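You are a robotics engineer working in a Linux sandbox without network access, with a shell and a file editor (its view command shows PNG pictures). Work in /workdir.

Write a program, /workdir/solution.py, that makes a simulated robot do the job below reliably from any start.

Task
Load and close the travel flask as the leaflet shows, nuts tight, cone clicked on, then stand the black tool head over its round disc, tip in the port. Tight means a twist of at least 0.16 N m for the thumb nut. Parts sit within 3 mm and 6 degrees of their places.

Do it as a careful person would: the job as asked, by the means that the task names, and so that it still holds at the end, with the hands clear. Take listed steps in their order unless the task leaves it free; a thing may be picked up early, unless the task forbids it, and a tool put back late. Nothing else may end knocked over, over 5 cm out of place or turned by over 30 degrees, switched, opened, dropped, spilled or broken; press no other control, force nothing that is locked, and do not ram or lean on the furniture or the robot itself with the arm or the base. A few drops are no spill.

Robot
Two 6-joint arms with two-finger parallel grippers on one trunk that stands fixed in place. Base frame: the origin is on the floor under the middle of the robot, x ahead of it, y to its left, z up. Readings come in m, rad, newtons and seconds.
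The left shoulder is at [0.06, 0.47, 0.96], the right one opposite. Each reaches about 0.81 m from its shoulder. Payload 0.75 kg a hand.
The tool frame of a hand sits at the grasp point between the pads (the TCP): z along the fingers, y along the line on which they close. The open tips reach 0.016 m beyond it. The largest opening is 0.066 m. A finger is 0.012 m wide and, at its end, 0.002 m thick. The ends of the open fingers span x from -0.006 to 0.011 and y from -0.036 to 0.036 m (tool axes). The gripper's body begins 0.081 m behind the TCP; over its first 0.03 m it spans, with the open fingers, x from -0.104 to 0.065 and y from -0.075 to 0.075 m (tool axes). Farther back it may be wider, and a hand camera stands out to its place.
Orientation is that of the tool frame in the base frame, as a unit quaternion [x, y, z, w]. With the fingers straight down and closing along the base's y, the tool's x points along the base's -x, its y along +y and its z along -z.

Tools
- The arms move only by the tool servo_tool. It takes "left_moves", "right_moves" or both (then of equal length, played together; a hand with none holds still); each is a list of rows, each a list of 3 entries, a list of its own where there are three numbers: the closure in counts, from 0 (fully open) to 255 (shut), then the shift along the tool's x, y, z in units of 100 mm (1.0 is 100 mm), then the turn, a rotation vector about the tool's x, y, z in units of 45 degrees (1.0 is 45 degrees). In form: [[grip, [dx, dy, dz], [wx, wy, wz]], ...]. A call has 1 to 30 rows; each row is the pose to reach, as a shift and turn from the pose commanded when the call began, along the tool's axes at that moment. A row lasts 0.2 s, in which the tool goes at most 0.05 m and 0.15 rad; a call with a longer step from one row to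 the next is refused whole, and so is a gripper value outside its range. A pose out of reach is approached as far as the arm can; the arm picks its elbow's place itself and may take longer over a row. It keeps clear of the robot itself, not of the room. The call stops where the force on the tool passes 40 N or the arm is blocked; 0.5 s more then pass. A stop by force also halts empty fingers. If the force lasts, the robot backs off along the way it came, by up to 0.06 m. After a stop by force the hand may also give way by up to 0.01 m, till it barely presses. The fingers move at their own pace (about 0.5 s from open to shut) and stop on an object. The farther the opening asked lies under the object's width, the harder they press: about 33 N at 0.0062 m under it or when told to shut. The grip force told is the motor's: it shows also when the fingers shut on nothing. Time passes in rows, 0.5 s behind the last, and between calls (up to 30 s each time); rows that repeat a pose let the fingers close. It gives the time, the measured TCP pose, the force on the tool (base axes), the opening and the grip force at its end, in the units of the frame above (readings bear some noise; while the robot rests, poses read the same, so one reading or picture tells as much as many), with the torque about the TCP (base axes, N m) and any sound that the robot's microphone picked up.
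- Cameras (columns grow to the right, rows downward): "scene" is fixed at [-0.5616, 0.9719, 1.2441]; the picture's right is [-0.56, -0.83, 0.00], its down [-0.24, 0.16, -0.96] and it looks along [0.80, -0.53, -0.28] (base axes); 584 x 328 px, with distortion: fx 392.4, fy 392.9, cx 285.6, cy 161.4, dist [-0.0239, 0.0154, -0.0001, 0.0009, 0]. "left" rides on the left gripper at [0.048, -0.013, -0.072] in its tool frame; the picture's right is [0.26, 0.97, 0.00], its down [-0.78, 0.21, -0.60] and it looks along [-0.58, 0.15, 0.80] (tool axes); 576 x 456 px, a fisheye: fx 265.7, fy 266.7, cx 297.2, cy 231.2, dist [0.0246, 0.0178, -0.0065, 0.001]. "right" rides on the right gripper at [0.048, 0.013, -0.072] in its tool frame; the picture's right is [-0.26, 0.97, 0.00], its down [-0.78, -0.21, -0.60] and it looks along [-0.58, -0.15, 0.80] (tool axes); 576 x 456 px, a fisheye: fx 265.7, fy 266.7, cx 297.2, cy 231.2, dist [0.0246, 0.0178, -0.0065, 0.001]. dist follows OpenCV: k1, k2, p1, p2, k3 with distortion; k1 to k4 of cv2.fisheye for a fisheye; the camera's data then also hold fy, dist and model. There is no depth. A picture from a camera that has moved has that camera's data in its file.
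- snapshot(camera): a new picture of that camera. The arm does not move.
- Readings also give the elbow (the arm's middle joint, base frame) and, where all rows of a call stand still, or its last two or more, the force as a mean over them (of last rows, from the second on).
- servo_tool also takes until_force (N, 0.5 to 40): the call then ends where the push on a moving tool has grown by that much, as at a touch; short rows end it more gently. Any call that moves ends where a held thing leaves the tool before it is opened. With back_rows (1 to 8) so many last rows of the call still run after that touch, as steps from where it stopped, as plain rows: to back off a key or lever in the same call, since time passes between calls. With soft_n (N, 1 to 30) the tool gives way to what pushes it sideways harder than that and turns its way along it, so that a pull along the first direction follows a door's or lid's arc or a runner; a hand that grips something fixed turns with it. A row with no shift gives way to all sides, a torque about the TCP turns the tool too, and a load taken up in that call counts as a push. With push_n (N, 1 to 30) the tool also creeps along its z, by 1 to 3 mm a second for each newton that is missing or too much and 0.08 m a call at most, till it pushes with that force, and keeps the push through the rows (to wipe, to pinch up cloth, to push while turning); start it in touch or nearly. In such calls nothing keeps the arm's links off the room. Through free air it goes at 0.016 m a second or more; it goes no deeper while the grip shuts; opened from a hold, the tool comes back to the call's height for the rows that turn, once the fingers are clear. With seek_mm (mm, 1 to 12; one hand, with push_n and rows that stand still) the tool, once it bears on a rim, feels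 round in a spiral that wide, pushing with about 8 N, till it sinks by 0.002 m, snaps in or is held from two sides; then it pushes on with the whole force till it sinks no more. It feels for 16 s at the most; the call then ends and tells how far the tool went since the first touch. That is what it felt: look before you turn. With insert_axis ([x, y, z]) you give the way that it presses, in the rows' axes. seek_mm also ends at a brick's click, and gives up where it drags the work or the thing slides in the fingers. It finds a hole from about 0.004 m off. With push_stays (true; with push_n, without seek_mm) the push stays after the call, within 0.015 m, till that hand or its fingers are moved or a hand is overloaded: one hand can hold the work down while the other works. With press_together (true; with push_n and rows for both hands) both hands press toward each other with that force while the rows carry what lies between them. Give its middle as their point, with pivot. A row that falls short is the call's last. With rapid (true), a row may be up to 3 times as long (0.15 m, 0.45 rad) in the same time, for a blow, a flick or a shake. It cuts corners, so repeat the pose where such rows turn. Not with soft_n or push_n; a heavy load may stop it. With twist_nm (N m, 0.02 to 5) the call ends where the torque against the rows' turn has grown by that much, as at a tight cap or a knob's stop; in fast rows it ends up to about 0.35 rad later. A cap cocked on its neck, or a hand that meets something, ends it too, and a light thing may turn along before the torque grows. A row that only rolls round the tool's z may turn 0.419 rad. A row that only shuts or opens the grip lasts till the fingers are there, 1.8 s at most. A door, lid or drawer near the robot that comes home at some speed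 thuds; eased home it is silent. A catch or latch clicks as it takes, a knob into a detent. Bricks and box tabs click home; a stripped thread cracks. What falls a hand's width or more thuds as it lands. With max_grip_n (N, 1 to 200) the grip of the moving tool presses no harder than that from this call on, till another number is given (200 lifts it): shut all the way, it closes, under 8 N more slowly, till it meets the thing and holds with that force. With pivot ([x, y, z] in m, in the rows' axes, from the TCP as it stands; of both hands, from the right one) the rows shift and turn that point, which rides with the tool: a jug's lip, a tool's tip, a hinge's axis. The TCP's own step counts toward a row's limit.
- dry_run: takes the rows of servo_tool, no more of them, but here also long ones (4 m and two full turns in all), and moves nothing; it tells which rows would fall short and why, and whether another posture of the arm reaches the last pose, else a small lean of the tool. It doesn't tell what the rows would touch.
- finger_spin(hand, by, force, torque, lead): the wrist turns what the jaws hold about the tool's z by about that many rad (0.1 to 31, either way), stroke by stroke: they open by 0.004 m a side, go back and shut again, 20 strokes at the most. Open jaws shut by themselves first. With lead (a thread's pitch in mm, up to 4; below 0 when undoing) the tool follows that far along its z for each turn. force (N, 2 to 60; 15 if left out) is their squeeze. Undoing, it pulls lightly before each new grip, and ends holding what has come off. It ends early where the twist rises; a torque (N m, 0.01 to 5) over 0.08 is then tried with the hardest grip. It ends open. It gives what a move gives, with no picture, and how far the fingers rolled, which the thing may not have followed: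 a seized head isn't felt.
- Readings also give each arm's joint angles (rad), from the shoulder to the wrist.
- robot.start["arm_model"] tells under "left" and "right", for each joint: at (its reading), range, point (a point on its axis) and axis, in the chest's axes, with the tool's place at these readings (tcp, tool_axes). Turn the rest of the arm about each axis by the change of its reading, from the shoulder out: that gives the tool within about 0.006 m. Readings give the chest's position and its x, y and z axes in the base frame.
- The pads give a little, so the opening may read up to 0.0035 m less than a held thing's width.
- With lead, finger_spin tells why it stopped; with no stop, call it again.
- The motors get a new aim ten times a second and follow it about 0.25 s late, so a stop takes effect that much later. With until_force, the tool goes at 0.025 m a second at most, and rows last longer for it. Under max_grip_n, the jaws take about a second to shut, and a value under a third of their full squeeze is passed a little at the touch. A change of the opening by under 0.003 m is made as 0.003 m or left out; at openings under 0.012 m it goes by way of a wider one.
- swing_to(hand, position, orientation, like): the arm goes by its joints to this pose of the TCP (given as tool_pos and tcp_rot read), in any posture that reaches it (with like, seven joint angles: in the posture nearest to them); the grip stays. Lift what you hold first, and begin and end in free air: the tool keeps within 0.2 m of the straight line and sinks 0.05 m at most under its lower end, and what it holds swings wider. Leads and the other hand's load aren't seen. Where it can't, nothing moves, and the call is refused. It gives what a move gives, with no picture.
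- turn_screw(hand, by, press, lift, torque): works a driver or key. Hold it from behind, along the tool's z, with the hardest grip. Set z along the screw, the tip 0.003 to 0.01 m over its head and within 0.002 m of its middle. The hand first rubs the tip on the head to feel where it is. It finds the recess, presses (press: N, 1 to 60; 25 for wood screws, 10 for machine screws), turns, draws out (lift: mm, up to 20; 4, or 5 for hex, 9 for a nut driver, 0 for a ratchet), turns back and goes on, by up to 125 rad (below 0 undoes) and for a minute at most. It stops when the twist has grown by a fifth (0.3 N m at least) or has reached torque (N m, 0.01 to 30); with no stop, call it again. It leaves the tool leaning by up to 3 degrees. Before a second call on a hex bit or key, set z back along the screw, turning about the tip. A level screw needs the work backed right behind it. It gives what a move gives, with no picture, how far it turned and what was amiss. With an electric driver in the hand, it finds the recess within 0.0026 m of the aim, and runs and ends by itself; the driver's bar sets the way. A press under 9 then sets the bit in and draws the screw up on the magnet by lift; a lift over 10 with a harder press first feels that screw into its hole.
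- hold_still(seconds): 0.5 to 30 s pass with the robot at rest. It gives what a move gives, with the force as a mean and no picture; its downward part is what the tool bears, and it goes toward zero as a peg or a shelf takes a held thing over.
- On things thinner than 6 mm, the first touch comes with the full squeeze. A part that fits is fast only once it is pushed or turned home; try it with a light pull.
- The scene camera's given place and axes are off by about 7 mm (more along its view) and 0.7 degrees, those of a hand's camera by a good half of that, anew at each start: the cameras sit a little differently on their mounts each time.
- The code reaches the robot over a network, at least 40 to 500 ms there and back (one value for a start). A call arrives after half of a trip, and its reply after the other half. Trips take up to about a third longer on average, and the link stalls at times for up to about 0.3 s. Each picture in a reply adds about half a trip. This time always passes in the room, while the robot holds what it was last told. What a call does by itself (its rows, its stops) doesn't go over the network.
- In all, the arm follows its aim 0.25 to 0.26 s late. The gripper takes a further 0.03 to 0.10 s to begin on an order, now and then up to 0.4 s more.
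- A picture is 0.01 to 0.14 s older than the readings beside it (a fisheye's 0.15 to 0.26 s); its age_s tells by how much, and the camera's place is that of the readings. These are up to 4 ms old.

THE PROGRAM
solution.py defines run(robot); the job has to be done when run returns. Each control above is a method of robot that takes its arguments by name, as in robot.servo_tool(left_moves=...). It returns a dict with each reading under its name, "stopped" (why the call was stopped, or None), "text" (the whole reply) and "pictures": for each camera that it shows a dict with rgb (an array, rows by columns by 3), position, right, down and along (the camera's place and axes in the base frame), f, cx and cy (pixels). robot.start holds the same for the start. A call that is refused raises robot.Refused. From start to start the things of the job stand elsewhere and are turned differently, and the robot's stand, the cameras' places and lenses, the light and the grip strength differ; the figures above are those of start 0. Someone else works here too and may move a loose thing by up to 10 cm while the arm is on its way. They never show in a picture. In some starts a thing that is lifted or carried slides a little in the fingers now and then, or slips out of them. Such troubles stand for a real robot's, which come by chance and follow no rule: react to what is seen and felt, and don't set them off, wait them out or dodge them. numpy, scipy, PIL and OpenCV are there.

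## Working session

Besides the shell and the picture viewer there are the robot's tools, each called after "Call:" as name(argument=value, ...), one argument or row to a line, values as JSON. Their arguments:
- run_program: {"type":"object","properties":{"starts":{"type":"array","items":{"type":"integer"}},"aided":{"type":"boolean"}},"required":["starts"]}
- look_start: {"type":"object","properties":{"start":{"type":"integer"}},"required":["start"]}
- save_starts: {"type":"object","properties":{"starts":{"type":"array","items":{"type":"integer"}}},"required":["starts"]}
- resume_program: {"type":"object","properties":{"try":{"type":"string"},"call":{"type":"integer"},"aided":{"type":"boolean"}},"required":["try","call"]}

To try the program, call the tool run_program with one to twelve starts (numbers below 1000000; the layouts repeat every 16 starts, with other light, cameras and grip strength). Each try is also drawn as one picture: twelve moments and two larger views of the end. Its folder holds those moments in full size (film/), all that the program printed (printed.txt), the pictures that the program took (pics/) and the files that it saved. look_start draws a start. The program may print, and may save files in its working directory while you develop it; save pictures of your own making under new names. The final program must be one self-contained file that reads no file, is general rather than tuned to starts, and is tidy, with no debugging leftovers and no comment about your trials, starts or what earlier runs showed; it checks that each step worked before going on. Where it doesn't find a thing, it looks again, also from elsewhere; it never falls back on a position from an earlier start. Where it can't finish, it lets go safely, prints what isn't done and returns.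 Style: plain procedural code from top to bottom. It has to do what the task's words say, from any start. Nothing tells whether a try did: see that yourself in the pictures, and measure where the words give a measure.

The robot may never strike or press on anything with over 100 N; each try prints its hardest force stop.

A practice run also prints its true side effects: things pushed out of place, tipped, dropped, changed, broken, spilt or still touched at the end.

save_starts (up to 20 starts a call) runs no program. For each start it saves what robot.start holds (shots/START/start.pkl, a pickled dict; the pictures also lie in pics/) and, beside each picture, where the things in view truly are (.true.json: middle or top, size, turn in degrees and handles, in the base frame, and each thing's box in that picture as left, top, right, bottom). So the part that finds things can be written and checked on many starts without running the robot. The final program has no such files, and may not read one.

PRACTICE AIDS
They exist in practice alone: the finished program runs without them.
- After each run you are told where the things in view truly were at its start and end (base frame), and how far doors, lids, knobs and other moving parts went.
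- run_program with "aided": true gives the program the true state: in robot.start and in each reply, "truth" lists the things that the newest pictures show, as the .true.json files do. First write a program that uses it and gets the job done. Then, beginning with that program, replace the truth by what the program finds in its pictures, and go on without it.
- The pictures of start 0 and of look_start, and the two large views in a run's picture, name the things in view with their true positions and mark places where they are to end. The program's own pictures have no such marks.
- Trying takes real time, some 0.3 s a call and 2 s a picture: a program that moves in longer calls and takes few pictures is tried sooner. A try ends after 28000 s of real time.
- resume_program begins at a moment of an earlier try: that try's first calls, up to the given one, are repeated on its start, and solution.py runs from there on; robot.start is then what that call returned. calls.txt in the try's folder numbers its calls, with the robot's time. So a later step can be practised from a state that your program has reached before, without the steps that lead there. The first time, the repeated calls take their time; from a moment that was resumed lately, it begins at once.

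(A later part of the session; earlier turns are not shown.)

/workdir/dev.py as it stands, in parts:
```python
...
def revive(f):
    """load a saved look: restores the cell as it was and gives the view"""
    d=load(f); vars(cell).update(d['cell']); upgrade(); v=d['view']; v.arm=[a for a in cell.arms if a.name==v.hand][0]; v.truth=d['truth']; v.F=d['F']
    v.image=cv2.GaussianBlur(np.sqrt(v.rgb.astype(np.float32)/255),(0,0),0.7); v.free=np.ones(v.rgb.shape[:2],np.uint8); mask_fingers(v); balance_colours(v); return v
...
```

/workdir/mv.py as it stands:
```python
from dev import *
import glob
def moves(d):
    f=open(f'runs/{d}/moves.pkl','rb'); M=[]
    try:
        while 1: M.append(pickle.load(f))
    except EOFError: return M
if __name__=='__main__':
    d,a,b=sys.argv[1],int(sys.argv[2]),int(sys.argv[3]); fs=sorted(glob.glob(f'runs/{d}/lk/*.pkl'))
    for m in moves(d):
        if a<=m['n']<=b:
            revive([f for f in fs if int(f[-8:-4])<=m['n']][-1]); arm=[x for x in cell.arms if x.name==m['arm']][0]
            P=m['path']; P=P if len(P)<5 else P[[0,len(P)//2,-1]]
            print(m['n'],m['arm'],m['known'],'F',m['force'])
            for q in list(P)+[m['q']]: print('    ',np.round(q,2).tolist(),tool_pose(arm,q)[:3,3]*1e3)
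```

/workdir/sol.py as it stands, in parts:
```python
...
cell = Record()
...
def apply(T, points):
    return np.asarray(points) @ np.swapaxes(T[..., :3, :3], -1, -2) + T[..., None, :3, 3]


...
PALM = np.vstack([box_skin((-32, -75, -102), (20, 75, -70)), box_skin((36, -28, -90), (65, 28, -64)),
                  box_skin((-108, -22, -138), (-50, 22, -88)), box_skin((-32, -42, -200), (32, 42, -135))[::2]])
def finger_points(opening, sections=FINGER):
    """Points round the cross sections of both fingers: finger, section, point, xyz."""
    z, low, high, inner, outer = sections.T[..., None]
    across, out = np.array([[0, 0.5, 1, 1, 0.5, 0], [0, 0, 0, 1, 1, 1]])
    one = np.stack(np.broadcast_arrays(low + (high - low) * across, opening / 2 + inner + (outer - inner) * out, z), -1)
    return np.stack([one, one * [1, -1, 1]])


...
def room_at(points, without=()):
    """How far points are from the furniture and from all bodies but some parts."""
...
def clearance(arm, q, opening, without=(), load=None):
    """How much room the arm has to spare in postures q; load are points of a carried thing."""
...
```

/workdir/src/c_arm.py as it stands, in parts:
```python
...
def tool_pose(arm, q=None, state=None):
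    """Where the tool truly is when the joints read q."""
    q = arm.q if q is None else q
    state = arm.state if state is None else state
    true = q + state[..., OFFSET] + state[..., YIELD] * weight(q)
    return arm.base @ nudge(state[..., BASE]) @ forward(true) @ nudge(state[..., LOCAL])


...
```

```bash
cd /workdir; W=150 ./S 029_start77 | tail -50; ./N 029 | cut -c1-200
```

```text
## runs/029_start77
0 == find the flask
37 == find the parts
37 plan teal puck 0 True cost 2.03 to [-18.1 -31.2 36. ] 0 lean 36
70 == load the teal puck
70 plan purple puck 1 False cost 2.29 to [-19.6 -140.1 0. ] 0 lean 16
92 plan purple puck 0 True cost 0.18 to [-17.7 31.2 36. ] 0 lean 8
126 == load the purple puck
126 plan orange puck 1 False cost 2.27 to [-19.6 -140.1 0. ] 0 lean 16
145 plan orange puck 0 True cost 0.15 to [36.1 -0.3 36. ] 0 lean 8
178 == load the orange puck
178 plan lid 0 True cost 0.76 to [0.1 -0.1 88. ] 0 lean 0
206 == lay the lid on
206 plan first nut 1 False cost 1.83 to [-19.6 -140.1 0. ] 0 lean 21
219 SLID first nut [-60.1 -296.6 32.5] lean 1.7 az 122 sup 0.89 col 0.60 n 45 chg [-0.5 -0.3 2.3 -1.7 -0.7 -0. ]
226 plan first nut 0 False cost 1.78 to [-19.6 -140.1 0. ] 0 lean 8
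250 plan first nut 0 False cost 1.98 to [-19.6 -140.1 0. ] 0 lean 8
270 plan first nut 0 False cost 1.94 to [-19.6 -140.1 0. ] 0 lean 8
290 plan first nut 0 False cost 1.90 to [-19.6 -140.1 0. ] 0 lean 8
310 plan first nut 0 False cost 1.87 to [-19.6 -140.1 0. ] 0 lean 8
330 plan first nut 0 False cost 1.87 to [-19.6 -140.1 0. ] 0 lean 8
350 plan first nut 0 False cost 2.02 to [-19.6 -140.1 0. ] 0 lean 8
370 plan first nut 0 False cost 1.96 to [-19.6 -140.1 0. ] 0 lean 8
390 plan first nut 0 False cost 2.01 to [-19.6 -140.1 0. ] 0 lean 8
409 plan first nut 0 False cost 1.96 to [-19.6 -140.1 0. ] 0 lean 8
429 plan first nut 0 False cost 2.04 to [-19.6 -140.1 0. ] 0 lean 8
449 FAILED tighten the first nut Trouble('the first nut could not be gripped') ['fasten_nut', 'put_in', 'fetch']
start50 left 325 lean 0 n 9 | 0,0,0 .. F324/0.11/-1,1,1 F324/0.12/-1,1,1 F324/0.12/-1,1,1 F149/0.07/-1,1,1 T83/-0.26/-1,1,1 T9/-0.27/-1,1,1
start50 right 90 lean 40 n 28 | -1,1,0 .. F90/0.19/-6,-6,-5 F90/0.14/-6,-6,-5 T24/-0.15/-6,-7,-6 F17/0.19/-7,-7,-6 T0/-0.18/-7,-7,-6 T0/-0.19/-7,-7,-6
start64 left 325 lean 0 n 11 | 0,0,0 .. F324/0.12/-1,1,0 F149/0.07/-1,1,0 T82/-0.21/-1,1,1 F10/0.26/-1,1,0 T3/-0.23/-1,1,0 T0/0.01/-1,1,0
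start64 left 320 lean 0 n 9 | -1,1,0 .. F319/0.11/-1,1,0 F318/0.05/0,1,0 F320/0.11/-1,1,0 F149/0.1/-1,1,0 T110/-0.24/-1,1,0 T8/-0.19/-1,1,0
start65 left 325 lean 0 n 9 | 0,0,0 .. F324/0.12/0,0,0 F324/0.07/0,0,0 F325/0.13/0,0,0 F147/0.06/0,0,0 T83/-0.19/0,0,0 T8/-0.11/0,0,0
start65 left 115 lean 16 n 23 | 0,0,0 .. F116/0.15/0,0,0 F115/0.16/0,0,0 T6/-0.23/0,0,0 F17/0.16/0,0,0 T0/-0.15/0,0,0 T0/-0.17/0,0,0
start67 left 325 lean 0 n 9 | 0,0,0 .. F324/0.11/0,0,0 F326/0.09/-1,0,1 F323/0.1/-1,0,1 F151/0.09/-1,1,1 T77/-0.26/-1,1,1 T6/0.06/-1,1,1
start67 left 325 lean 0 n 9 | -2,1,0 .. F323/0.1/-2,1,0 F325/0.11/-2,1,0 F323/0.08/-2,1,0 F149/0.09/-2,1,0 T80/-0.23/-2,1,0 T11/-0.08/-2,1,0
start69 left 325 lean 0 n 9 | -1,1,1 .. F324/0.12/-3,3,3 F324/0.08/-3,3,3 F324/0.09/-3,3,3 F149/0.12/-3,3,3 T142/-0.24/-3,3,3 T11/-0.13/-3,3,3
start69 left 325 lean 0 n 9 | -3,3,3 .. F324/0.14/-3,3,3 F324/0.16/-3,3,3 F324/0.09/-3,3,3 F150/0.11/-3,3,3 T78/-0.25/-3,3,3 T8/-0.02/-3,3,3
start70 left 320 lean 0 n 9 | 0,0,0 .. F319/0.16/0,0,0 F319/0.1/-1,1,0 F318/0.13/-1,1,0 F149/0.1/-1,1,1 T116/-0.18/-1,1,1 T4/-0.01/-1,1,1
start70 left 315 lean 0 n 10 | -1,1,0 .. F314/0.11/-1,1,0 F314/0.11/-2,1,0 F148/0.11/-3,1,-1 F144/0.19/-3,1,-1 T6/-0.22/-3,1,-1 T1/0.05/-3,1,-1
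start71 left 320 lean 0 n 9 | 0,0,0 .. F318/0.12/0,0,0 F318/0.11/0,0,0 F318/0.15/0,0,0 F149/0.08/0,0,0 T114/-0.24/0,0,0 T10/-0.28/0,0,0
start71 right 115 lean 32 n 26 | 0,0,0 .. T2/-0.32/-2,-5,-4 F5/0.15/-2,-5,-4 T0/-0.33/-2,-5,-4 F1/0.21/-2,-5,-4 T0/-0.31/-3,-6,-4 T1/-0.1/-3,-6,-4
start73 left 320 lean 0 n 9 | 0,0,0 .. F318/0.1/0,1,1 F319/0.16/-1,1,1 F317/0.09/0,1,0 F152/0.11/-1,1,1 T107/-0.22/-1,1,1 T11/-0.14/-1,1,0
start73 left 320 lean 0 n 9 | -1,1,0 .. F318/0.13/-2,1,0 F318/0.12/-2,1,-1 F319/0.1/-2,1,-1 F150/0.11/-2,0,-1 T124/-0.21/-2,0,-1 T8/-0.18/-2,0,-1
start75 left 320 lean 0 n 10 | 0,0,0 .. F319/0.09/0,0,0 F320/0.09/0,0,0 F149/0.13/0,0,0 F149/0.12/0,0,0 T17/-0.19/0,0,0 T11/-0.16/0,0,0
start75 left 320 lean 0 n 9 | 0,0,0 .. F320/0.09/0,0,0 F319/0.08/0,0,0 F319/-0.01/-1,0,0 F150/0.09/0,0,0 T107/-0.21/0,0,0 T9/-0.22/0,0,0
start78 left 325 lean 0 n 9 | 0,0,0 .. F325/0.14/-1,1,1 F323/0.12/-1,1,1 F326/0.1/-1,1,1 F148/0.16/-1,1,1 T80/-0.24/-1,1,1 T8/-0.17/-1,1,1
start78 left 325 lean 0 n 9 | -1,1,1 .. F323/0.1/-2,1,0 F325/0.08/-2,1,0 F324/0.14/-2,1,0 F124/0.14/-4,1,-2 T107/-0.25/-6,1,-3 T7/-0.03/-6,1,-3
start79 left 320 lean 0 n 11 | 0,0,0 .. F319/0.13/0,0,0 F151/0.11/0,0,0 F148/0.13/0,0,0 F149/0.14/-1,1,0 T138/-0.24/-1,1,0 T7/-0.17/-1,1,0
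start79 left 325 lean 0 n 9 | -1,1,0 .. F322/0.13/-1,1,0 F324/0.07/-2,1,-1 F324/0.11/-2,0,-1 F148/0.12/-4,1,-2 T146/-0.08/-4,0,-2 T2/0.02/-4,0,-2
```

```bash
cd /workdir; ./R 029_start77 206 272 200 | cut -c1-220; cat dev.py | head -120
```

```text
206 refit lid [-0.2 -0.9 88.4] lean 0.3 az 156 sup 0.76 col 0.91 n 179 chg [-0.4 0.1 -0.1 0.1 -0.4 -0.2] | t-e [0.2 0.9 -0.4] tilt 0
206 == checkpoint 206 lay the lid on
206 plan first nut 1 last False cost 1.83 to [-19.6 -140.1 0.] 0 lean 21
211 refit first nut [-59.8 -295.5 -0.] lean 0.0 az -157 sup 0.70 col 0.88 n 66 chg [-0.8 -0.6 -1. 1.1 3.4 -0.1] | t-e [-0.2 0.5 -0.6] tilt 0
214 refit first nut [-59.6 -294.9 0.] lean 0.0 az -47 sup 0.65 col 0.91 n 64 chg [0.3 0.5 0.1 0. 0. -0.] | t-e [-0.4 -0.1 -0.7] tilt 0
215 grip first nut [-0.4 -1. -0.1 0. 0.3 0.1]
217 risen first nut 30 of 30
219 in hand first nut [-59.9 -296.3 31.] lean 1.1 az -176 sup 0.70 col 0.62 n 51 chg [-0.2 -0. 0.9 -0.2 -1.3 0.] | t-e [0.1 -0.7 -0.7] tilt 0
219 SLID first nut [-60.1 -296.6 32.5] lean 1.7 az 122 sup 0.89 col 0.60 n 45 chg [-0.5 -0.3 2.3 -1.7 -0.7 -0.]
222 in hand first nut [-34.2 -125.7 28.2] lean 0.6 az 177 sup 0.65 col 0.91 n 49 chg [-0.1 -0.2 -0.1 0.1 -0.3 0.] | t-e [0.3 0.7 -1.9] tilt 2
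224 sunk first nut [0.2 -0.6 1.7 -0.3 -0. 0.1]
224 force first nut [-3.9 -5.6 6.5]
226 plan first nut 0 last False cost 1.78 to [-19.6 -140.1 0.] 0 lean 8
233 refit first nut [-34.7 -125.4 -0.3] lean 0.0 az -77 sup 0.67 col 0.93 n 64 chg [-0. 0.4 -2. 0.3 0. 0.] | t-e [-0.3 0.4 -0.4] tilt 0
236 refit first nut [-34.8 -125.2 -0.1] lean 0.0 az -137 sup 0.60 col 0.95 n 64 chg [-0.2 -0. 0.1 0. -0. 0.] | t-e [-0.2 0.2 -0.5] tilt 0
239 grip first nut [-0.5 1.5 0.5 -0.1 0.2 -0.4]
241 risen first nut 31 of 30
243 in hand first nut [-36.1 -123.9 30.6] lean 1.2 az -123 sup 0.66 col 0.81 n 39 chg [1. 0.1 -0.2 -0. -1.3 0.] | t-e [0.1 -0. 0.7] tilt 1
246 in hand first nut [-35.8 -126.6 30.8] lean 0.2 az -129 sup 0.64 col 0.80 n 39 chg [0.1 -0. 0. 0. -0.3 -0.] | t-e [0.8 0.6 0.5] tilt 1
248 sunk first nut [-0.4 1. -0.9 0.1 -0. 0.1]
248 force first nut [-1.6 1.7 1.9]
250 plan first nut 0 last False cost 1.98 to [-19.6 -140.1 0.] 0 lean 8
253 refit first nut [-35.5 -125.9 -0.3] lean 0.0 az -96 sup 0.65 col 0.94 n 63 chg [-0.6 -0.3 0.5 -0.1 -0. -0.] | t-e [0.5 0.9 -0.3] tilt 0
256 refit first nut [-35.5 -125.7 -0.3] lean 0.0 az -166 sup 0.62 col 0.95 n 63 chg [0.2 0.1 0. -0. 0. 0.] | t-e [0.5 0.7 -0.3] tilt 0
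259 grip first nut [0.5 0.8 -0.8 0.1 0.1 0.2]
261 risen first nut 30 of 30
263 in hand first nut [-36.8 -124.5 30.2] lean 1.8 az 76 sup 0.67 col 0.80 n 39 chg [1.4 0.2 0.2 0.1 1.7 -0.] | t-e [-0.3 0.2 1.2] tilt 0
266 in hand first nut [-34.1 -123.5 29.9] lean 0.3 az 75 sup 0.73 col 0.95 n 39 chg [-0.1 0. 0. -0.1 0.4 -0.] | t-e [0.1 0.4 0.5] tilt 2
268 sunk first nut [0. 0.3 -0.6 0.1 -0. 0.2]
268 force first nut [-5.6 9.2 1.7]
270 plan first nut 0 last False cost 1.94 to [-19.6 -140.1 0.] 0 lean 8
"""dev wrapper: logging, overlays, checkpoints"""
import sys,os,pickle,time,importlib,traceback,copy
sys.path.insert(0,'/workdir')
os.environ['OMP_NUM_THREADS']=os.environ['OPENBLAS_NUM_THREADS']='1'
import numpy as np, cv2
cv2.setNumThreads(1)
import sol
from sol import *
np.set_printoptions(precision=1,suppress=True,linewidth=200)
NAMES={'teal mini puck':'teal puck','purple mini puck':'purple puck','orange mini puck':'orange puck','small ring lid':'lid','small round disc':'disc','port cone':'cone','thumb nut':'nut','tool head':'tool head'}
D=Record(n=0,truth={},views=[],t0=time.time(),F=None,clock=0,last=None)
def log(*a):
    with open('log.txt','a') as f: print(f'[{D.n} {D.clock:.0f}s]',*a,file=f)
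class Wrap:
    def __init__(s,r): s.r=r; s.start=r.start; s.Refused=r.Refused; s.note(r.start)
    def note(s,r):
        if r.get('truth'):
            for k in {t['name'] for t in r['truth']}: D.truth[k]=[t for t in r['truth'] if t['name']==k]
            if 'travel flask' in D.truth and D.F is None: D.F=np.r_[D.truth['travel flask'][0]['centre'][:2],.808]
            if 'travel flask' in D.truth:
                f=D.truth['travel flask'][0]; f=np.r_[(np.array(f['centre'])-D.F)[:2]*1e3,f['yaw']+90]
                if length(f-getattr(D,'fl',f))>1.4: log('  FLASK MOVED',D.fl,'->',f)
                D.fl=f
        D.clock=r.get('clock',D.clock)
    def __getattr__(s,k):
        f=getattr(s.r,k)
        def g(**a):
            D.n+=1; r=f(**a); s.note(r); D.last=r if k!='snapshot' else D.last
            extra=[l for l in r['text'].split('\n') if not l.startswith(('clock','left_','right_','chest','head pan','stops so far','left joints allow','right joints allow'))]
            if k!='snapshot' and (r['stopped'] or extra): log('  !',k,r['stopped'],'|',' '.join(extra)[:400])
            return r
        return g
def truth_of(part,T=None):
    c=((pose_of(part) if T is None else T)@part.shape.middle)[:3,3]; o=[t for k,ts in D.truth.items() if k in NAMES and part.name.endswith(NAMES[k]) for t in ts]
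    if not o or D.F is None: return ''
    t=min(o,key=lambda t:length(t['centre']-D.F-c)); return f"true-est {(t['centre']-D.F-c)*1e3} tilt {t['tilt']}"
def describe(T): return f'{T[:3,3]*1e3} lean {lean(T)/DEG:.1f} az {np.arctan2(T[1,2],T[0,2])/DEG:.0f}'
def draw(view,curves,s=1.0,cols=((0,255,0),(0,0,255),(255,0,255),(0,255,255))):
    im=cv2.resize(np.ascontiguousarray(view.rgb[...,::-1]),None,fx=s,fy=s,interpolation=cv2.INTER_CUBIC)
    cs,_=cv2.findContours(view.free,cv2.RETR_LIST,cv2.CHAIN_APPROX_NONE); cv2.drawContours(im,[(c*s).astype(int) for c in cs],-1,(255,0,0),1)
    for k,c in enumerate(curves):
        for u in project(view,c[:,:3]):
            if abs(u).max()<2000: cv2.circle(im,(int(((u[0]+.5)*s-.5)*16),int(((u[1]+.5)*s-.5)*16)),11,cols[min(k,len(cols)-1)],-1,cv2.LINE_AA,4)
    return im
def overlay(view,s=1.0):
    B=bodies(); LM=landmarks(view.camera[:3,3]); cs=[LM[visible(view,LM[:,:3],B)]]; c=[np.zeros((0,6))]
    for sh,T in B[3:]:
        o=outline(sh,T,view.camera[:3,3]); c.append(o[visible(view,o[:,:3],[b for b in B if b[1] is not T])])
    return draw(view,cs+[np.vstack(c)],s)
def slim(v): return Record(**{k:x for k,x in vars(v).items() if k not in('image','hsv','glare','like','open','others','free','arm')},hand=v.arm.name)
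def state():
    return copy.deepcopy({k:v for k,v in vars(cell).items() if k!='robot'} ,{**{id(s):s for s in SHAPES.values()},**{id(a.view):None for a in cell.arms if getattr(a,'view',None) is not None}})
SHAPES=dict(TOOL_TIP=TOOL_TIP,PUCK=PUCK,NUT=NUT,CONE=CONE,DISC=DISC,LID=LID,TOOL=TOOL)
class P(pickle.Pickler):
    def persistent_id(s,o):
        for k,x in SHAPES.items():
            if o is x: return k
class U(pickle.Unpickler):
    def persistent_load(s,k): return SHAPES[k]
def dump(o,f): P(open(f,'wb')).dump(o)
def load(f): return U(open(f,'rb')).load()
def checkpoint(tag=''):
    os.makedirs('ck',exist_ok=True); dump(dict(cell=state(),n=D.n,F=D.F),f'ck/{D.n}.pkl'); log('== checkpoint',D.n,tag)
def upgrade():
    for k,x in dict(flask=np.eye(4),flask_still=True,sounds=[]).items(): vars(cell).setdefault(k,x)
    for p in cell.parts:
        for k,x in dict(seated=False,failed_grips=[]).items(): vars(p).setdefault(k,x)
def restore(f):
    d=load(f); vars(cell).update(d['cell']); upgrade(); D.n=d.get('n') or int(f[-8:-4]); D.F=d['F']
def revive(f):
    """load a saved look: restores the cell as it was and gives the view"""
    d=load(f); vars(cell).update(d['cell']); upgrade(); v=d['view']; v.arm=[a for a in cell.arms if a.name==v.hand][0]; v.truth=d['truth']; v.F=d['F']
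    v.image=cv2.GaussianBlur(np.sqrt(v.rgb.astype(np.float32)/255),(0,0),0.7); v.free=np.ones(v.rgb.shape[:2],np.uint8); mask_fingers(v); balance_colours(v); return v
def hook():
    if hasattr(sol,'_hooked'): return
    sol._hooked=True; bc=sol.balance_colours
    def balance(view):
        bc(view); view.n=D.n
        if cell.__dict__.get('robot') is not None:
            os.makedirs('lk',exist_ok=True); dump(dict(cell=state(),view=slim(view),truth=D.truth,F=D.F),f'lk/{D.n:04d}.pkl')
            if view.localised and view.support<.55: log('  look: weak localisation',round(view.support,2))
    sol.balance_colours=balance
    mv=sol.move
    def move(arm,vias,*a,**k):
        q0=arm.q.copy(); known=arm.aim_known; r=mv(arm,vias,*a,**k)
        with open('moves.pkl','ab') as f: pickle.dump(dict(n=D.n,arm=arm.name,path=np.vstack([q0,vias]),q=arm.q,aim=arm.aim,known=known and arm.aim_known,part=arm.part and arm.part.name,pace=(a+(k.get('pace'),))[0],force=arm.force),f)
        return r
    sol.move=move
def run(robot):
    import exp; importlib.reload(exp); hook(); D.n=0; D.truth={}; D.F=None; w=Wrap(robot); cell.robot=w; t=time.process_time()
    try: exp.run(w)
    except Exception: log(traceback.format_exc()); print(traceback.format_exc()[-200:])
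    import resource; log('END calls',D.n,'clock',D.clock,'cpu',round(time.process_time()-t),'real',round(time.time()-D.t0),'MB',resource.getrusage(0).ru_maxrss//1000)
def _note(what,part=None,x=None):
    t=''
    if isinstance(x,Record): t=f'{describe(x.pose)} sup {x.support:.2f} col {x.colour:.2f} n {x.count}'+(f' chg {gap(pose_of(part),x.pose)*[1e3,1e3,1e3,57,57,57]}' if part.pose is not None else '')
    elif isinstance(x,np.ndarray): t=str(x*[1e3,1e3,1e3,57,57,57][:len(x)])
    elif x is not None: t=str(x)
    if what in('refit','in hand'): t+=' | '+truth_of(part,x.pose)
    if what=='twisted':
        a=[a for a in cell.arms if not a.parked][0]; t=t[:18]+f' tz {D.last.get(a.name+"_ft_torque")} F {a.force} w {a.opening} at {tool_pose(a)[:3,3]*1e3}'
        if D.truth.get('thumb nut'):
            n=min(D.truth['thumb nut'],key=lambda t:length(t['centre']-D.F-part.pose[:3,3])); f=D.truth['travel flask'][0]; t+=f" nut {(n['centre']-D.F)*1e3} {n['yaw']} flask {(f['centre']-D.F)[:2]*1e3} {f['yaw']}"
    log(what,part.name if part else '',t)
sol.note=_note
```

```bash
cd /workdir; for s in 64 69 50 71; do echo "## $s"; grep -E "FLASK MOVED|checkpoint" runs/029_start$s/log.txt | sed -e 's/  */ /g' | cut -c1-100 | tail -n +6; done
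```

```text
## 64
[230 523s] == checkpoint 230 lay the lid on
[312 723s] FLASK MOVED [0. 0. 0.] -> [-1. 1. 0.]
[373 878s] == checkpoint 373 tighten the first nut
[503 1199s] == checkpoint 503 tighten the second nut
[528 1254s] == checkpoint 528 lay the disc in
[563 1320s] == checkpoint 563 click the cone on
[576 1344s] FLASK MOVED [-2. 1. 0.] -> [-19. 1. -13.]
[577 1346s] FLASK MOVED [-19. 1. -13.] -> [-19. -1. -14.]
[696 1566s] == checkpoint 696 stand the tool head in the port
## 69
[197 422s] == checkpoint 197 lay the lid on
[298 649s] FLASK MOVED [0. 0. 0.] -> [-1. 1. 1.]
[305 671s] FLASK MOVED [-1. 1. 1.] -> [-2. 3. 3.]
[313 692s] FLASK MOVED [-3. 3. 3.] -> [-2. 2. 3.]
[319 711s] FLASK MOVED [-2. 2. 3.] -> [-3. 3. 3.]
[369 841s] == checkpoint 369 tighten the first nut
[526 1222s] == checkpoint 526 tighten the second nut
[560 1288s] == checkpoint 560 lay the disc in
[597 1355s] == checkpoint 597 click the cone on
[610 1382s] FLASK MOVED [-3. 3. 3.] -> [-7. 1. -1.]
[613 1390s] FLASK MOVED [-7. 1. -1.] -> [-24. 6. -11.]
[614 1392s] FLASK MOVED [-24. 6. -11.] -> [-22. -3. -12.]
[733 1610s] == checkpoint 733 stand the tool head in the port
## 50
[251 567s] == checkpoint 251 lay the lid on
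[369 866s] FLASK MOVED [0. 0. 0.] -> [-1. 1. 1.]
[424 1022s] == checkpoint 424 tighten the first nut
[513 1260s] FLASK MOVED [-2. 0. 0.] -> [-2. -1. -1.]
[552 1398s] FLASK MOVED [-3. -2. -2.] -> [-4. -3. -3.]
[632 1685s] FLASK MOVED [-6. -6. -5.] -> [-6. -7. -6.]
[666 1763s] == checkpoint 666 tighten the second nut
[694 1827s] == checkpoint 694 lay the disc in
[731 1921s] == checkpoint 731 click the cone on
[796 2083s] == checkpoint 796 stand the tool head in the port
## 71
[168 368s] == checkpoint 168 lay the lid on
[300 688s] == checkpoint 300 tighten the first nut
[347 793s] FLASK MOVED [0. 0. 0.] -> [ 0. -1. -1.]
[417 1039s] FLASK MOVED [-2. -3. -2.] -> [-2. -4. -3.]
[500 1279s] FLASK MOVED [-2. -5. -4.] -> [-3. -6. -4.]
[520 1317s] == checkpoint 520 tighten the second nut
[550 1388s] == checkpoint 550 lay the disc in
[594 1494s] == checkpoint 594 click the cone on
[645 1602s] == checkpoint 645 stand the tool head in the port
```

```bash
cd /workdir; ./R 029_start64 563 600 200; python3 mv.py 029_start64 563 580
```

```text
563 == checkpoint 563 click the cone on
563 plan tool head 0 last True cost 6.01 to [-0.1 0.2 84.8] 0 lean 40
567 refit tool head [186.7 -275. 1.7] lean 82.8 az 89 sup 0.55 col 0.54 n 172 chg [-0.5 -1. -0. -0.1 -0. -0.] | t-e [1.2 -0.7 3.8] tilt 83
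570 refit tool head [186.5 -274.9 1.8] lean 82.7 az 89 sup 0.63 col 0.58 n 150 chg [-0.2 -0.1 0.2 0.1 -0.1 -0.] | t-e [1.6 -0.9 3.5] tilt 83
571 grip tool head [-0.9 0.2 0.6 0.1 -0.1 -0.]
573 risen tool head 15 of 42
576 FLASK MOVED [-2. 1. 0.] -> [-19. 1. -13.]
576 plan tool head 0 last True cost 3.08 to [-0.1 0.2 84.8] 0 lean 28
577 FLASK MOVED [-19. 1. -13.] -> [-19. -1. -14.]
579 refit tool head [147.7 -247.7 1.4] lean 82.4 az 87 sup 0.59 col 0.69 n 193 chg [2.1 -0.9 -0.1 -1.3 -1.7 0.] | t-e [1.3 -0.8 3.3] tilt 83
582 refit tool head [147.9 -247.9 1.3] lean 82.3 az 87 sup 0.59 col 0.68 n 166 chg [-0.2 0.1 -0.2 0.2 0.2 0.] | t-e [1.4 -0.7 3.4] tilt 83
583 grip tool head [-0.2 -0.3 0.3 0.1 0.1 0.1]
585 risen tool head 42 of 42
587 in hand tool head [139.8 -238.6 45.8] lean 82.9 az 88 sup 0.55 col 0.71 n 142 chg [-0.6 0.8 -0.2 0.3 -0.1 0.] | t-e [1.1 -1.1 2.8] tilt 83
590 in hand tool head [-1.6 3. 155.5] lean 0.9 az -51 sup 0.66 col 0.75 n 141 chg [-0.2 -0.7 0. -0.3 0. 0.] | t-e [0.7 -4.9 -0.9] tilt 1
593 in hand tool head [-2.1 0.9 135.2] lean 0.9 az -21 sup 0.69 col 0.77 n 141 chg [0.1 0. -0. 0. -0. -0.] | t-e [1.7 -5.4 -0.7] tilt 1
593 hover tool head [-2. 0.7]
596 in hand tool head [0.1 -2. 139.5] lean 0.4 az 99 sup 0.68 col 0.76 n 141 chg [0. -0.1 0. -0. -0. 0.] | t-e [2. -4.7 -0.9] tilt 1
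596 hover tool head [0.2 -2.2]
599 in hand tool head [-1.5 1.4 138.2] lean 0.3 az -71 sup 0.67 col 0.78 n 141 chg [-0. 0.1 -0. 0. 0. -0.] | t-e [1.3 -4.9 -0.7] tilt 0
599 hover tool head [-1.4 1.3]
563 left True F [-0.  -0.9 -3.2]
     [-0.69, 0.37, 1.36, -0.0, 1.41, 0.09] [  1.7  -2.5 163.2]
     [-0.69, 0.36, 1.28, -0.0, 1.49, 0.09] [  1.7  -2.5 190.2]
     [-0.69, 0.36, 1.23, -0.0, 1.55, 0.09] [  1.7  -2.6 208.2]
     [-0.69, 0.35, 1.23, -0.0, 1.55, 0.09] [  0.6  -1.3 209.1]
565 left True F [-4.5  5.1  2. ]
     [-0.69, 0.35, 1.23, -0.0, 1.56, 0.09] [  0.7  -1.4 210.6]
     [-0.69, 0.35, 1.23, -0.0, 1.56, 0.09] [  0.7  -1.4 210.6]
     [-0.79, 0.81, 1.0, 0.45, 0.65, 0.68] [ 161.7 -153.   102.6]
     [-0.79, 0.88, 1.0, 0.45, 0.65, 0.68] [ 158.  -149.3   55.3]
     [-0.79, 0.88, 1.0, 0.46, 0.64, 0.68] [ 159.9 -149.6   57.4]
568 left True F [-9.8  9.2  1.7]
     [-0.79, 0.88, 1.0, 0.46, 0.64, 0.68] [ 159.8 -149.9   56.6]
     [-0.78, 0.95, 0.91, 0.44, 0.66, 0.71] [ 169.6 -153.9   42.2]
     [-0.77, 1.0, 0.84, 0.42, 0.68, 0.72] [ 176.1 -156.6   32.6]
     [-0.77, 1.0, 0.84, 0.42, 0.68, 0.73] [ 175.9 -157.3   32.5]
571 left True F [-10.8  10.1   1.7]
     [-0.77, 1.0, 0.84, 0.41, 0.68, 0.73] [ 176.3 -157.2   32.6]
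     [-0.77, 1.03, 0.79, 0.41, 0.69, 0.74] [ 181.  -158.7   26.4]
     [-0.77, 1.06, 0.76, 0.41, 0.71, 0.74] [ 184.2 -159.7   22.3]
     [-0.77, 1.06, 0.75, 0.4, 0.71, 0.75] [ 184.5 -160.7   22.1]
573 left True F [ 17.9 -18.3 -21.4]
     [-0.77, 1.07, 0.74, 0.39, 0.72, 0.75] [ 184.8 -160.9   22. ]
     [-0.78, 0.85, 1.14, 0.51, 0.56, 0.61] [ 149.8 -132.6   34. ]
     [-0.78, 0.8, 1.12, 0.46, 0.62, 0.67] [ 149.8 -132.6   64. ]
     [-0.78, 0.85, 1.11, 0.46, 0.62, 0.66] [ 147.2 -132.8   36.9]
574 left True F [ 0.  -0.1  1.5]
     [-0.78, 0.85, 1.11, 0.46, 0.62, 0.66] [ 147.2 -132.8   36.9]
     [-0.78, 0.86, 1.11, 0.47, 0.6, 0.64] [ 147.2 -132.8   28. ]
     [-0.78, 0.87, 1.11, 0.48, 0.59, 0.63] [ 147.2 -132.8   22. ]
     [-0.78, 0.87, 1.11, 0.48, 0.59, 0.63] [ 147.5 -133.9   22.3]
576 left True F [ 11.1 -19.3 -10.8]
     [-0.78, 0.87, 1.11, 0.49, 0.59, 0.62] [ 148.4 -133.6   22.8]
     [-0.79, 0.78, 1.21, 0.51, 0.59, 0.6] [ 132.6 -127.9   43.9]
     [-0.8, 0.73, 1.26, 0.51, 0.59, 0.58] [ 122.  -124.1   58. ]
     [-0.84, 0.74, 1.27, 0.51, 0.57, 0.56] [ 107.2 -141.2   48.6]
577 left True F [-9.3  9.2  0.1]
     [-0.84, 0.74, 1.27, 0.51, 0.57, 0.56] [ 107.2 -141.2   48.6]
     [-0.84, 0.74, 1.27, 0.51, 0.57, 0.56] [ 107.2 -141.2   48.6]
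     [-0.81, 0.89, 0.87, 0.36, 1.04, 0.71] [ 127.5 -127.3   63.8]
     [-0.81, 0.89, 0.87, 0.36, 1.04, 0.71] [ 127.5 -127.3   63.8]
     [-0.81, 0.89, 0.88, 0.37, 1.03, 0.71] [ 127.1 -127.1   63.2]
580 left True F [-9.6  9.2  1.3]
     [-0.81, 0.89, 0.88, 0.37, 1.03, 0.71] [ 127.6 -127.3   63.3]
     [-0.8, 0.93, 0.84, 0.35, 1.01, 0.74] [ 137.7 -127.8   47.1]
     [-0.78, 0.97, 0.81, 0.33, 1.0, 0.77] [ 144.4 -128.1   36.2]
     [-0.78, 0.96, 0.81, 0.34, 0.99, 0.77] [ 144.8 -127.2   37.2]
```

```bash
cd /workdir; ./R 029_start69 597 630 200; python3 mv.py 029_start69 597 616; cat mv.py
```

```text
597 == checkpoint 597 click the cone on
597 plan tool head 0 last True cost 5.93 to [-3.2 1.7 84.8] 0 lean 46
598 route lack 2.2 vias 4
602 refit tool head [187.3 -274.6 1.8] lean 82.5 az 89 sup 0.67 col 0.54 n 182 chg [0.3 -0.8 0.4 -0. -0.2 0.] | t-e [1.2 -1. 3.1] tilt 83
605 refit tool head [187.3 -275.2 1.8] lean 82.7 az 89 sup 0.67 col 0.65 n 153 chg [-0. -0.1 -0.6 -0.2 0.1 0.] | t-e [1. -0.5 3.4] tilt 83
608 grip tool head [-2.7 -0.1 -0.8 -0.1 -0.5 0.3]
610 FLASK MOVED [-3. 3. 3.] -> [-7. 1. -1.]
610 risen tool head 10 of 42
613 FLASK MOVED [-7. 1. -1.] -> [-24. 6. -11.]
613 plan tool head 0 last True cost 3.15 to [-3.2 1.7 84.8] 0 lean 29
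614 FLASK MOVED [-24. 6. -11.] -> [-22. -3. -12.]
616 refit tool head [137.9 -253.1 1.6] lean 82.5 az 87 sup 0.63 col 0.62 n 190 chg [4.7 -3.1 -2. -0.8 -1.8 -0.] | t-e [0.8 -0.5 3.4] tilt 83
619 refit tool head [137.9 -252.6 1.3] lean 82.3 az 87 sup 0.61 col 0.63 n 167 chg [-0.3 -0.3 0.4 -0.2 0.1 0.] | t-e [0.7 -0.9 3.4] tilt 83
622 grip tool head [-1.2 -1. -1.1 0.2 -0.3 0.3]
624 risen tool head 42 of 42
626 in hand tool head [134.3 -247.7 44.9] lean 82.9 az 87 sup 0.60 col 0.63 n 143 chg [0.4 1.1 -0.2 0.4 -0.3 0.] | t-e [0.5 -0. 3.7] tilt 83
629 in hand tool head [-4.1 4.5 159.1] lean 0.7 az -66 sup 0.71 col 0.77 n 142 chg [-0.3 -0.5 0.1 -0.1 0.1 -0.] | t-e [0.7 -4.5 -1.6] tilt 0
597 left True F [ 0.3  0.  -3.7]
     [-0.67, 0.38, 1.34, -0.0, 1.45, 0.07] [ -1.1   0.1 162.8]
     [-0.67, 0.37, 1.27, -0.0, 1.54, 0.07] [ -1.1   0.1 189.8]
     [-0.67, 0.37, 1.21, -0.0, 1.6, 0.07] [ -1.1   0.1 207.8]
     [-0.67, 0.37, 1.22, -0.0, 1.6, 0.07] [ -1.3   0.1 207.5]
600 left True F [-1.5  1.9  2.3]
     [-0.67, 0.37, 1.21, -0.0, 1.6, 0.07] [ -1.5   0.3 208. ]
     [-0.71, 0.27, 0.87, 0.3, 0.9, 0.76] [110.3 -59.3 477. ]
     [-0.8, 0.87, 1.08, 0.68, 0.59, 0.51] [ 153.1 -149.2   52.5]
     [-0.8, 0.87, 1.09, 0.68, 0.59, 0.51] [ 153.  -148.    51.2]
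603 left True F [-9.4  9.4  1.9]
     [-0.8, 0.87, 1.09, 0.68, 0.59, 0.51] [ 152.7 -148.1   50.4]
     [-0.79, 0.94, 0.99, 0.65, 0.6, 0.55] [ 165.6 -153.    39.2]
     [-0.78, 0.99, 0.92, 0.63, 0.61, 0.58] [ 174.2 -156.2   31.8]
     [-0.78, 0.99, 0.92, 0.61, 0.62, 0.59] [ 172.8 -157.2   32. ]
606 left True F [-10.7   9.9   2.2]
     [-0.78, 0.99, 0.92, 0.61, 0.62, 0.59] [ 173.  -157.1   32. ]
     [-0.78, 1.02, 0.87, 0.6, 0.62, 0.61] [ 179.6 -158.8   25.9]
     [-0.77, 1.05, 0.83, 0.59, 0.63, 0.62] [ 184.  -160.    21.8]
     [-0.77, 1.05, 0.82, 0.59, 0.64, 0.63] [ 182.8 -160.9   22.1]
607 left True F [  9.6 -10.9  -4.1]
     [-0.77, 1.05, 0.82, 0.59, 0.64, 0.63] [ 182.8 -160.9   22.1]
     [-0.77, 1.05, 0.83, 0.59, 0.63, 0.63] [ 184.  -160.    21.8]
     [-0.77, 1.05, 0.83, 0.59, 0.63, 0.63] [ 182.3 -161.5   22.3]
608 left True F [-5.6  5.   2.2]
     [-0.77, 1.05, 0.83, 0.59, 0.63, 0.63] [ 182.3 -161.5   22.3]
     [-0.77, 1.05, 0.83, 0.59, 0.63, 0.63] [ 184.  -160.    21.8]
     [-0.77, 1.05, 0.83, 0.58, 0.62, 0.63] [ 182.7 -162.4   22.5]
610 left True F [ 14.  -16.8 -22.1]
     [-0.77, 1.05, 0.83, 0.59, 0.63, 0.63] [ 183.3 -161.9   22.9]
     [-0.78, 0.84, 1.2, 0.78, 0.51, 0.41] [ 147.7 -134.3   34.9]
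     [-0.78, 0.79, 1.19, 0.7, 0.55, 0.5] [ 147.7 -134.3   64.9]
     [-0.8, 0.84, 1.18, 0.69, 0.55, 0.48] [ 139.4 -137.8   33.2]
611 left True F [-0.7  0.1  2. ]
     [-0.8, 0.84, 1.18, 0.69, 0.55, 0.48] [ 139.4 -137.8   33.2]
     [-0.8, 0.85, 1.18, 0.71, 0.54, 0.47] [ 139.4 -137.8   27. ]
     [-0.8, 0.86, 1.18, 0.72, 0.54, 0.46] [ 139.4 -137.8   22.9]
     [-0.79, 0.86, 1.19, 0.72, 0.53, 0.45] [ 140.3 -138.    23.3]
613 left True F [ 13.7 -18.5  -9.6]
     [-0.79, 0.86, 1.19, 0.72, 0.53, 0.45] [ 140.4 -138.    23.3]
     [-0.81, 0.77, 1.29, 0.75, 0.53, 0.4] [ 122.5 -131.7   42.6]
     [-0.82, 0.71, 1.35, 0.77, 0.53, 0.38] [ 110.7 -127.6   55.5]
     [-0.84, 0.72, 1.35, 0.78, 0.52, 0.36] [ 104.  -139.5   52.6]
614 left True F [-9.9  9.6 -0.1]
     [-0.84, 0.72, 1.35, 0.78, 0.52, 0.36] [ 104.  -139.5   52.6]
     [-0.84, 0.72, 1.35, 0.78, 0.52, 0.36] [ 104.  -139.5   52.6]
     [-0.81, 0.89, 0.87, 0.38, 1.06, 0.72] [ 121.2 -130.5   63.4]
     [-0.81, 0.89, 0.87, 0.38, 1.06, 0.72] [ 121.2 -130.5   63.4]
     [-0.81, 0.9, 0.86, 0.38, 1.06, 0.72] [ 120.3 -131.5   63.4]
from dev import *
import glob
def moves(d):
    f=open(f'runs/{d}/moves.pkl','rb'); M=[]
    try:
        while 1: M.append(pickle.load(f))
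    except EOFError: return M
if __name__=='__main__':
    d,a,b=sys.argv[1],int(sys.argv[2]),int(sys.argv[3]); fs=sorted(glob.glob(f'runs/{d}/lk/*.pkl'))
    for m in moves(d):
        if a<=m['n']<=b:
            revive([f for f in fs if int(f[-8:-4])<=m['n']][-1]); arm=[x for x in cell.arms if x.name==m['arm']][0]
            P=m['path']; P=P if len(P)<5 else P[[0,len(P)//2,-1]]
            print(m['n'],m['arm'],m['known'],'F',m['force'])
            for q in list(P)+[m['q']]: print('    ',np.round(q,2).tolist(),tool_pose(arm,q)[:3,3]*1e3)
```

```bash
cd /workdir; cat > t25.py <<'E'
from dev import *
from mv import moves
import glob
for d,ns in (('029_start64',(565,571,573,574,576,577,585)),('029_start69',(600,608,610,611,613,614))):
    fs=sorted(glob.glob(f'runs/{d}/lk/*.pkl'))
    for m in moves(d):
        if m['n'] in ns:
            revive([f for f in fs if int(f[-8:-4])<=m['n']][-1]); arm=cell.arms[0]; tool=cell.parts[5]
            P=np.vstack([m['path'][np.linspace(0,len(m['path'])-1,6).astype(int)],m['q']])
            c=clearance(arm,P,0.041,[tool]); k=c.argmin()
            T=tool_pose(arm,P[k]); pts=np.vstack([finger_points(.041).reshape(-1,3),PALM]); r=room_at(apply(T,pts),[tool]); j=r.argmin()
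            print(d,m['n'],c*1e3,'worst',pts[j]*1e3,apply(T,pts)[j]*1e3,'xaxis',T[:3,0]*10,'z',T[:3,2]*10)
E
OMP_NUM_THREADS=1 python3 t25.py; ls runs/029_start64/film | head -20
```

```text
029_start64 565 [15.  15.  15.  15.  15.   8.   8.5] worst [  20.  -75. -102.] [ 43.4 -99.2  83.2] xaxis [ 2.2  9.7 -1.2] z [ 6.  -2.3 -7.6]
029_start64 571 [11.9  9.9  7.8  5.7  3.7  1.6  1.4] worst [  9. -23.  16.] [ 178.5 -153.4   -5.8] xaxis [ 2.2  9.7 -1.2] z [ 6.  -2.3 -7.6]
029_start64 573 [  1.4   6.2  -2.5 -10.5 -10.5  -8.5 -10. ] worst [  20.  -75. -102.] [ 35.2 -82.6  68.4] xaxis [ 2.2  9.7 -1.2] z [ 6.  -2.3 -7.7]
029_start64 574 [-10.  -10.  -10.  -10.  -10.   -8.5  -8.5] worst [  20.  -75. -102.] [ 33.1 -84.2  69.5] xaxis [ 2.1  9.7 -1.1] z [ 5.8 -2.1 -7.9]
029_start64 576 [ -8.5 -12.5 -16.  -16.5 -16.5 -15.2 -13. ] worst [  20.  -75. -102.] [ 18.3 -79.2  75.6] xaxis [ 2.1  9.7 -1. ] z [ 5.9 -2.1 -7.8]
029_start64 577 [-13.  -13.  -13.  -13.    3.6   3.6   3. ] worst [ 65. -28. -64.] [ 63.5 -60.2  73.9] xaxis [ 2.3  9.7 -1.2] z [ 5.7 -2.4 -7.9]
029_start64 585 [ 4.  -1.5 -4.  -7.  -5.  -1.   0. ] worst [  20.  -75. -102.] [ 28.5 -85.9  96.4] xaxis [ 1.2  9.9 -0.1] z [ 4.6 -0.6 -8.8]
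029_start69 600 [15.  15.  15.  15.   7.5  6.   5.5] worst [  20.  -75. -102.] [ 36.3 -97.3  66.4] xaxis [ 2.4  9.7 -0.9] z [ 6.8 -2.3 -6.9]
029_start69 608 [1.1 1.1 1.1 1.1 1.1 0.6 1.3] worst [  9. -23.  16.] [ 181.3 -152.6   -6.6] xaxis [ 2.4  9.7 -0.9] z [ 6.8 -2.4 -6.9]
029_start69 610 [  1.7  -1.   -0.4  -9.5 -10.  -10.   -7. ] worst [  20.  -75. -102.] [ 31.4 -82.5  67.3] xaxis [ 2.5  9.6 -0.9] z [ 6.8 -2.4 -6.9]
029_start69 611 [-7.  -6.  -6.  -6.  -6.  -6.  -5.5] worst [  20.  -75. -102.] [ 23.7 -86.2  53.1] xaxis [ 2.4  9.7 -0.8] z [ 6.6 -2.3 -7.2]
029_start69 613 [ -5.5 -11.5 -16.5 -16.  -16.5 -17.5 -15. ] worst [ 20. -75. -86.] [  5.5 -79.6  63.3] xaxis [ 2.4  9.7 -0.9] z [ 6.6 -2.3 -7.2]
029_start69 614 [-15. -15. -15. -15.   3.   3.   3.] worst [ 65. -28. -64.] [ 59.4 -57.5  72.3] xaxis [ 2.6  9.6 -1. ] z [ 6.6 -2.5 -7.1]
00_0s.png
01_41s.png
02_106s.png
03_163s.png
04_233s.png
05_369s.png
06_511s.png
07_802s.png
08_943s.png
09_1105s.png
10_1362s.png
11_1577s.png
```

```bash
cd /workdir; for d in runs/029*; do echo "## $d"; grep -E "(plan|risen|drag|sunk|SLID) tool" $d/log.txt | sed -e 's/  */ /g' -e 's/\[ /[/g' -e 's/^\[\([0-9]*\) [0-9]*s\]/\1/' -e 's/ tool head//' -e 's/ last / /' | cut -c1-70 | tr '\n' ';'; echo; done
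```

```text
## runs/029_start50
743 drag 0.670 -38 to [122.5 -209.7 17.9];747 plan 1 False cost 4.19 to [-69.9 -180.1 9.3] 83 lean 30;758 risen 31 of 30;767 sunk [0.4 0.3 -0.5 0.2 0.2 -0.1];769 plan 1 True cost 2.28 to [-4.3 -6.6 84.8] 0 lean 2;778 risen 29 of 30;792 sunk [0.2 -0.5 -0.3 -0.3 -0. 0.2];
## runs/029_start64
563 plan 0 True cost 6.01 to [-0.1 0.2 84.8] 0 lean 40;573 risen 15 of 42;576 plan 0 True cost 3.08 to [-0.1 0.2 84.8] 0 lean 28;585 risen 42 of 42;601 sunk [-2.5 0.1 44.8 1.1 1.2 0.1];608 sunk [0.2 -1.5 44.9 -0.2 0.2 0. ];613 sunk [-1.9 0.3 44.8 0.8 1.1 0.1];616 SLID [-2.5 -1.4 135.6] lean 1.3 az 19 sup 0.65 col 0.75 n 144 chg ;624 sunk [0.4 -0.3 44.5 0.9 0.9 -0.3];635 sunk [-3.4 -0.7 44.9 0.8 1.3 0.3];646 sunk [-2.1 0.5 44.6 1. 1.4 0.1];652 sunk [-0.1 1.8 0.3 -0.1 0.2 -0.8];661 plan 0 True cost 2.53 to [-19.2 -2. 84.8] 0 lean 26;673 risen 30 of 30;675 SLID [44.5 -335.3 41.1] lean 82.8 az 91 sup 0.70 col 0.56 n 121 ch;692 sunk [0.9 -0.6 0.5 -0. 0.1 0. ];
## runs/029_start65
553 plan 1 False cost 4.05 to [-5. -153.2 9.4] 83 lean 32;566 risen 45 of 42;574 sunk [-0.1 0.2 2.3 0. 0.5 0. ];576 plan 1 True cost 2.21 to [-0.2 0.5 84.8] 0 lean 2;585 risen 32 of 30;602 sunk [-3.4 1.3 44.8 0.5 1.6 -0.5];616 sunk [0.6 -0.7 0.1 -0.1 0.1 0.1];
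## runs/029_start67
564 plan 0 True cost 6.62 to [-0.7 1.7 84.8] 0 lean 34;574 risen 41 of 42;591 sunk [0.2 0.5 1.4 -0.1 0.4 -0.2];
## runs/029_start69
597 plan 0 True cost 5.93 to [-3.2 1.7 84.8] 0 lean 46;610 risen 10 of 42;613 plan 0 True cost 3.15 to [-3.2 1.7 84.8] 0 lean 29;624 risen 42 of 42;640 sunk [-1.6 0.6 45.2 0.9 0.9 0.1];650 sunk [0.5 -0.3 43.1 -0. 0.4 -0.2];661 sunk [-1.4 0.5 43.3 0.8 0.5 0.2];669 sunk [-1.5 -0.7 43.4 0.5 0.6 0.3];680 sunk [-1.5 -0.4 43.3 0.5 0.5 0.2];691 sunk [-2. -1.3 43.4 0.4 0.9 0.2];695 SLID [35.3 -339.8 49.7] lean 87.9 az 89 sup 0.70 col 0.73 n 153 ch;697 sunk [1. 1.5 0.3 0.1 0.1 0. ];703 plan 0 True cost 2.56 to [-21.3 -3.3 84.8] 0 lean 26;715 risen 29 of 30;729 sunk [0.5 1.5 0.9 0.2 0.2 -0.1];
## runs/029_start70
519 plan 0 True cost 6.22 to [-1.8 0.9 84.8] 0 lean 48;531 risen 41 of 42;551 sunk [1.4 0.3 1.3 0. -0. -0. ];
## runs/029_start71
594 plan 1 False cost 7.00 to [-69.9 -180.1 9.4] 83 lean 46;606 risen 41 of 42;614 sunk [-1.3 1.8 0.9 0.4 0.4 -0.3];616 plan 1 True cost 2.25 to [-1.4 -5.3 84.8] 0 lean 3;627 risen 30 of 30;641 sunk [-0. 0.3 -0.2 0.2 0.2 0.2];
## runs/029_start73
557 plan 0 True cost 6.18 to [-1. 0.7 84.8] 0 lean 39;569 risen 42 of 42;575 SLID [2.3 2.3 163. ] lean 0.5 az -2 sup 0.68 col 0.36 n 145 chg [2;589 sunk [0.6 1. 0.7 0. 0.2 -0.1];
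## runs/029_start75
545 drag 0.650 -38 to [123.6 -208.7 18. ];549 plan 0 True cost 4.23 to [-0.4 0.7 84.8] 0 lean 38;562 plan 1 False cost 4.34 to [59.9 -264.9 9.4] 83 lean 31;577 risen 27 of 30;584 sunk [0. -0.3 0.1 0. 0.4 0.2];586 plan 0 True cost 2.16 to [-0.4 0.7 84.8] 0 lean 7;599 risen 32 of 30;616 sunk [0.9 0.4 1.6 -0. 0.5 0.1];
## runs/029_start77

## runs/029_start78
536 drag 0.739 -7 to [179.7 -202.8 17.6];550 drag 0.655 -15 to [132.7 -280.7 18. ];554 plan 1 False cost 4.23 to [59.9 -264.9 9.3] 83 lean 28;565 risen 30 of 30;570 SLID [57.6 -267.5 30.7] lean 82.2 az 135 sup 0.66 col 0.82 n 128 c;572 sunk [1.8 0.1 -3.2 -0.1 -0. 0.2];574 plan 0 True cost 2.36 to [-6.3 1. 84.8] 0 lean 12;588 risen 32 of 30;605 sunk [0.8 -1.3 0.7 -0.2 0.1 0. ];
## runs/029_start79
612 drag inf 0 to [192. -145. 14.9];626 drag 0.736 -7 to [175.3 -192.7 19.2];641 drag 0.735 -7 to [181.2 -201.2 18. ];656 drag 0.648 -15 to [125.9 -272.9 17.6];660 plan 1 False cost 4.21 to [59.9 -264.9 9.3] 83 lean 19;673 risen 31 of 30;680 sunk [1. 3.8 -0.3 0. 0.1 -0.9];682 plan 0 True cost 2.23 to [-3.9 1. 84.8] 0 lean 11;694 risen 30 of 30;711 sunk [0.3 -0.5 1.4 -0.1 0.1 0.1];
```

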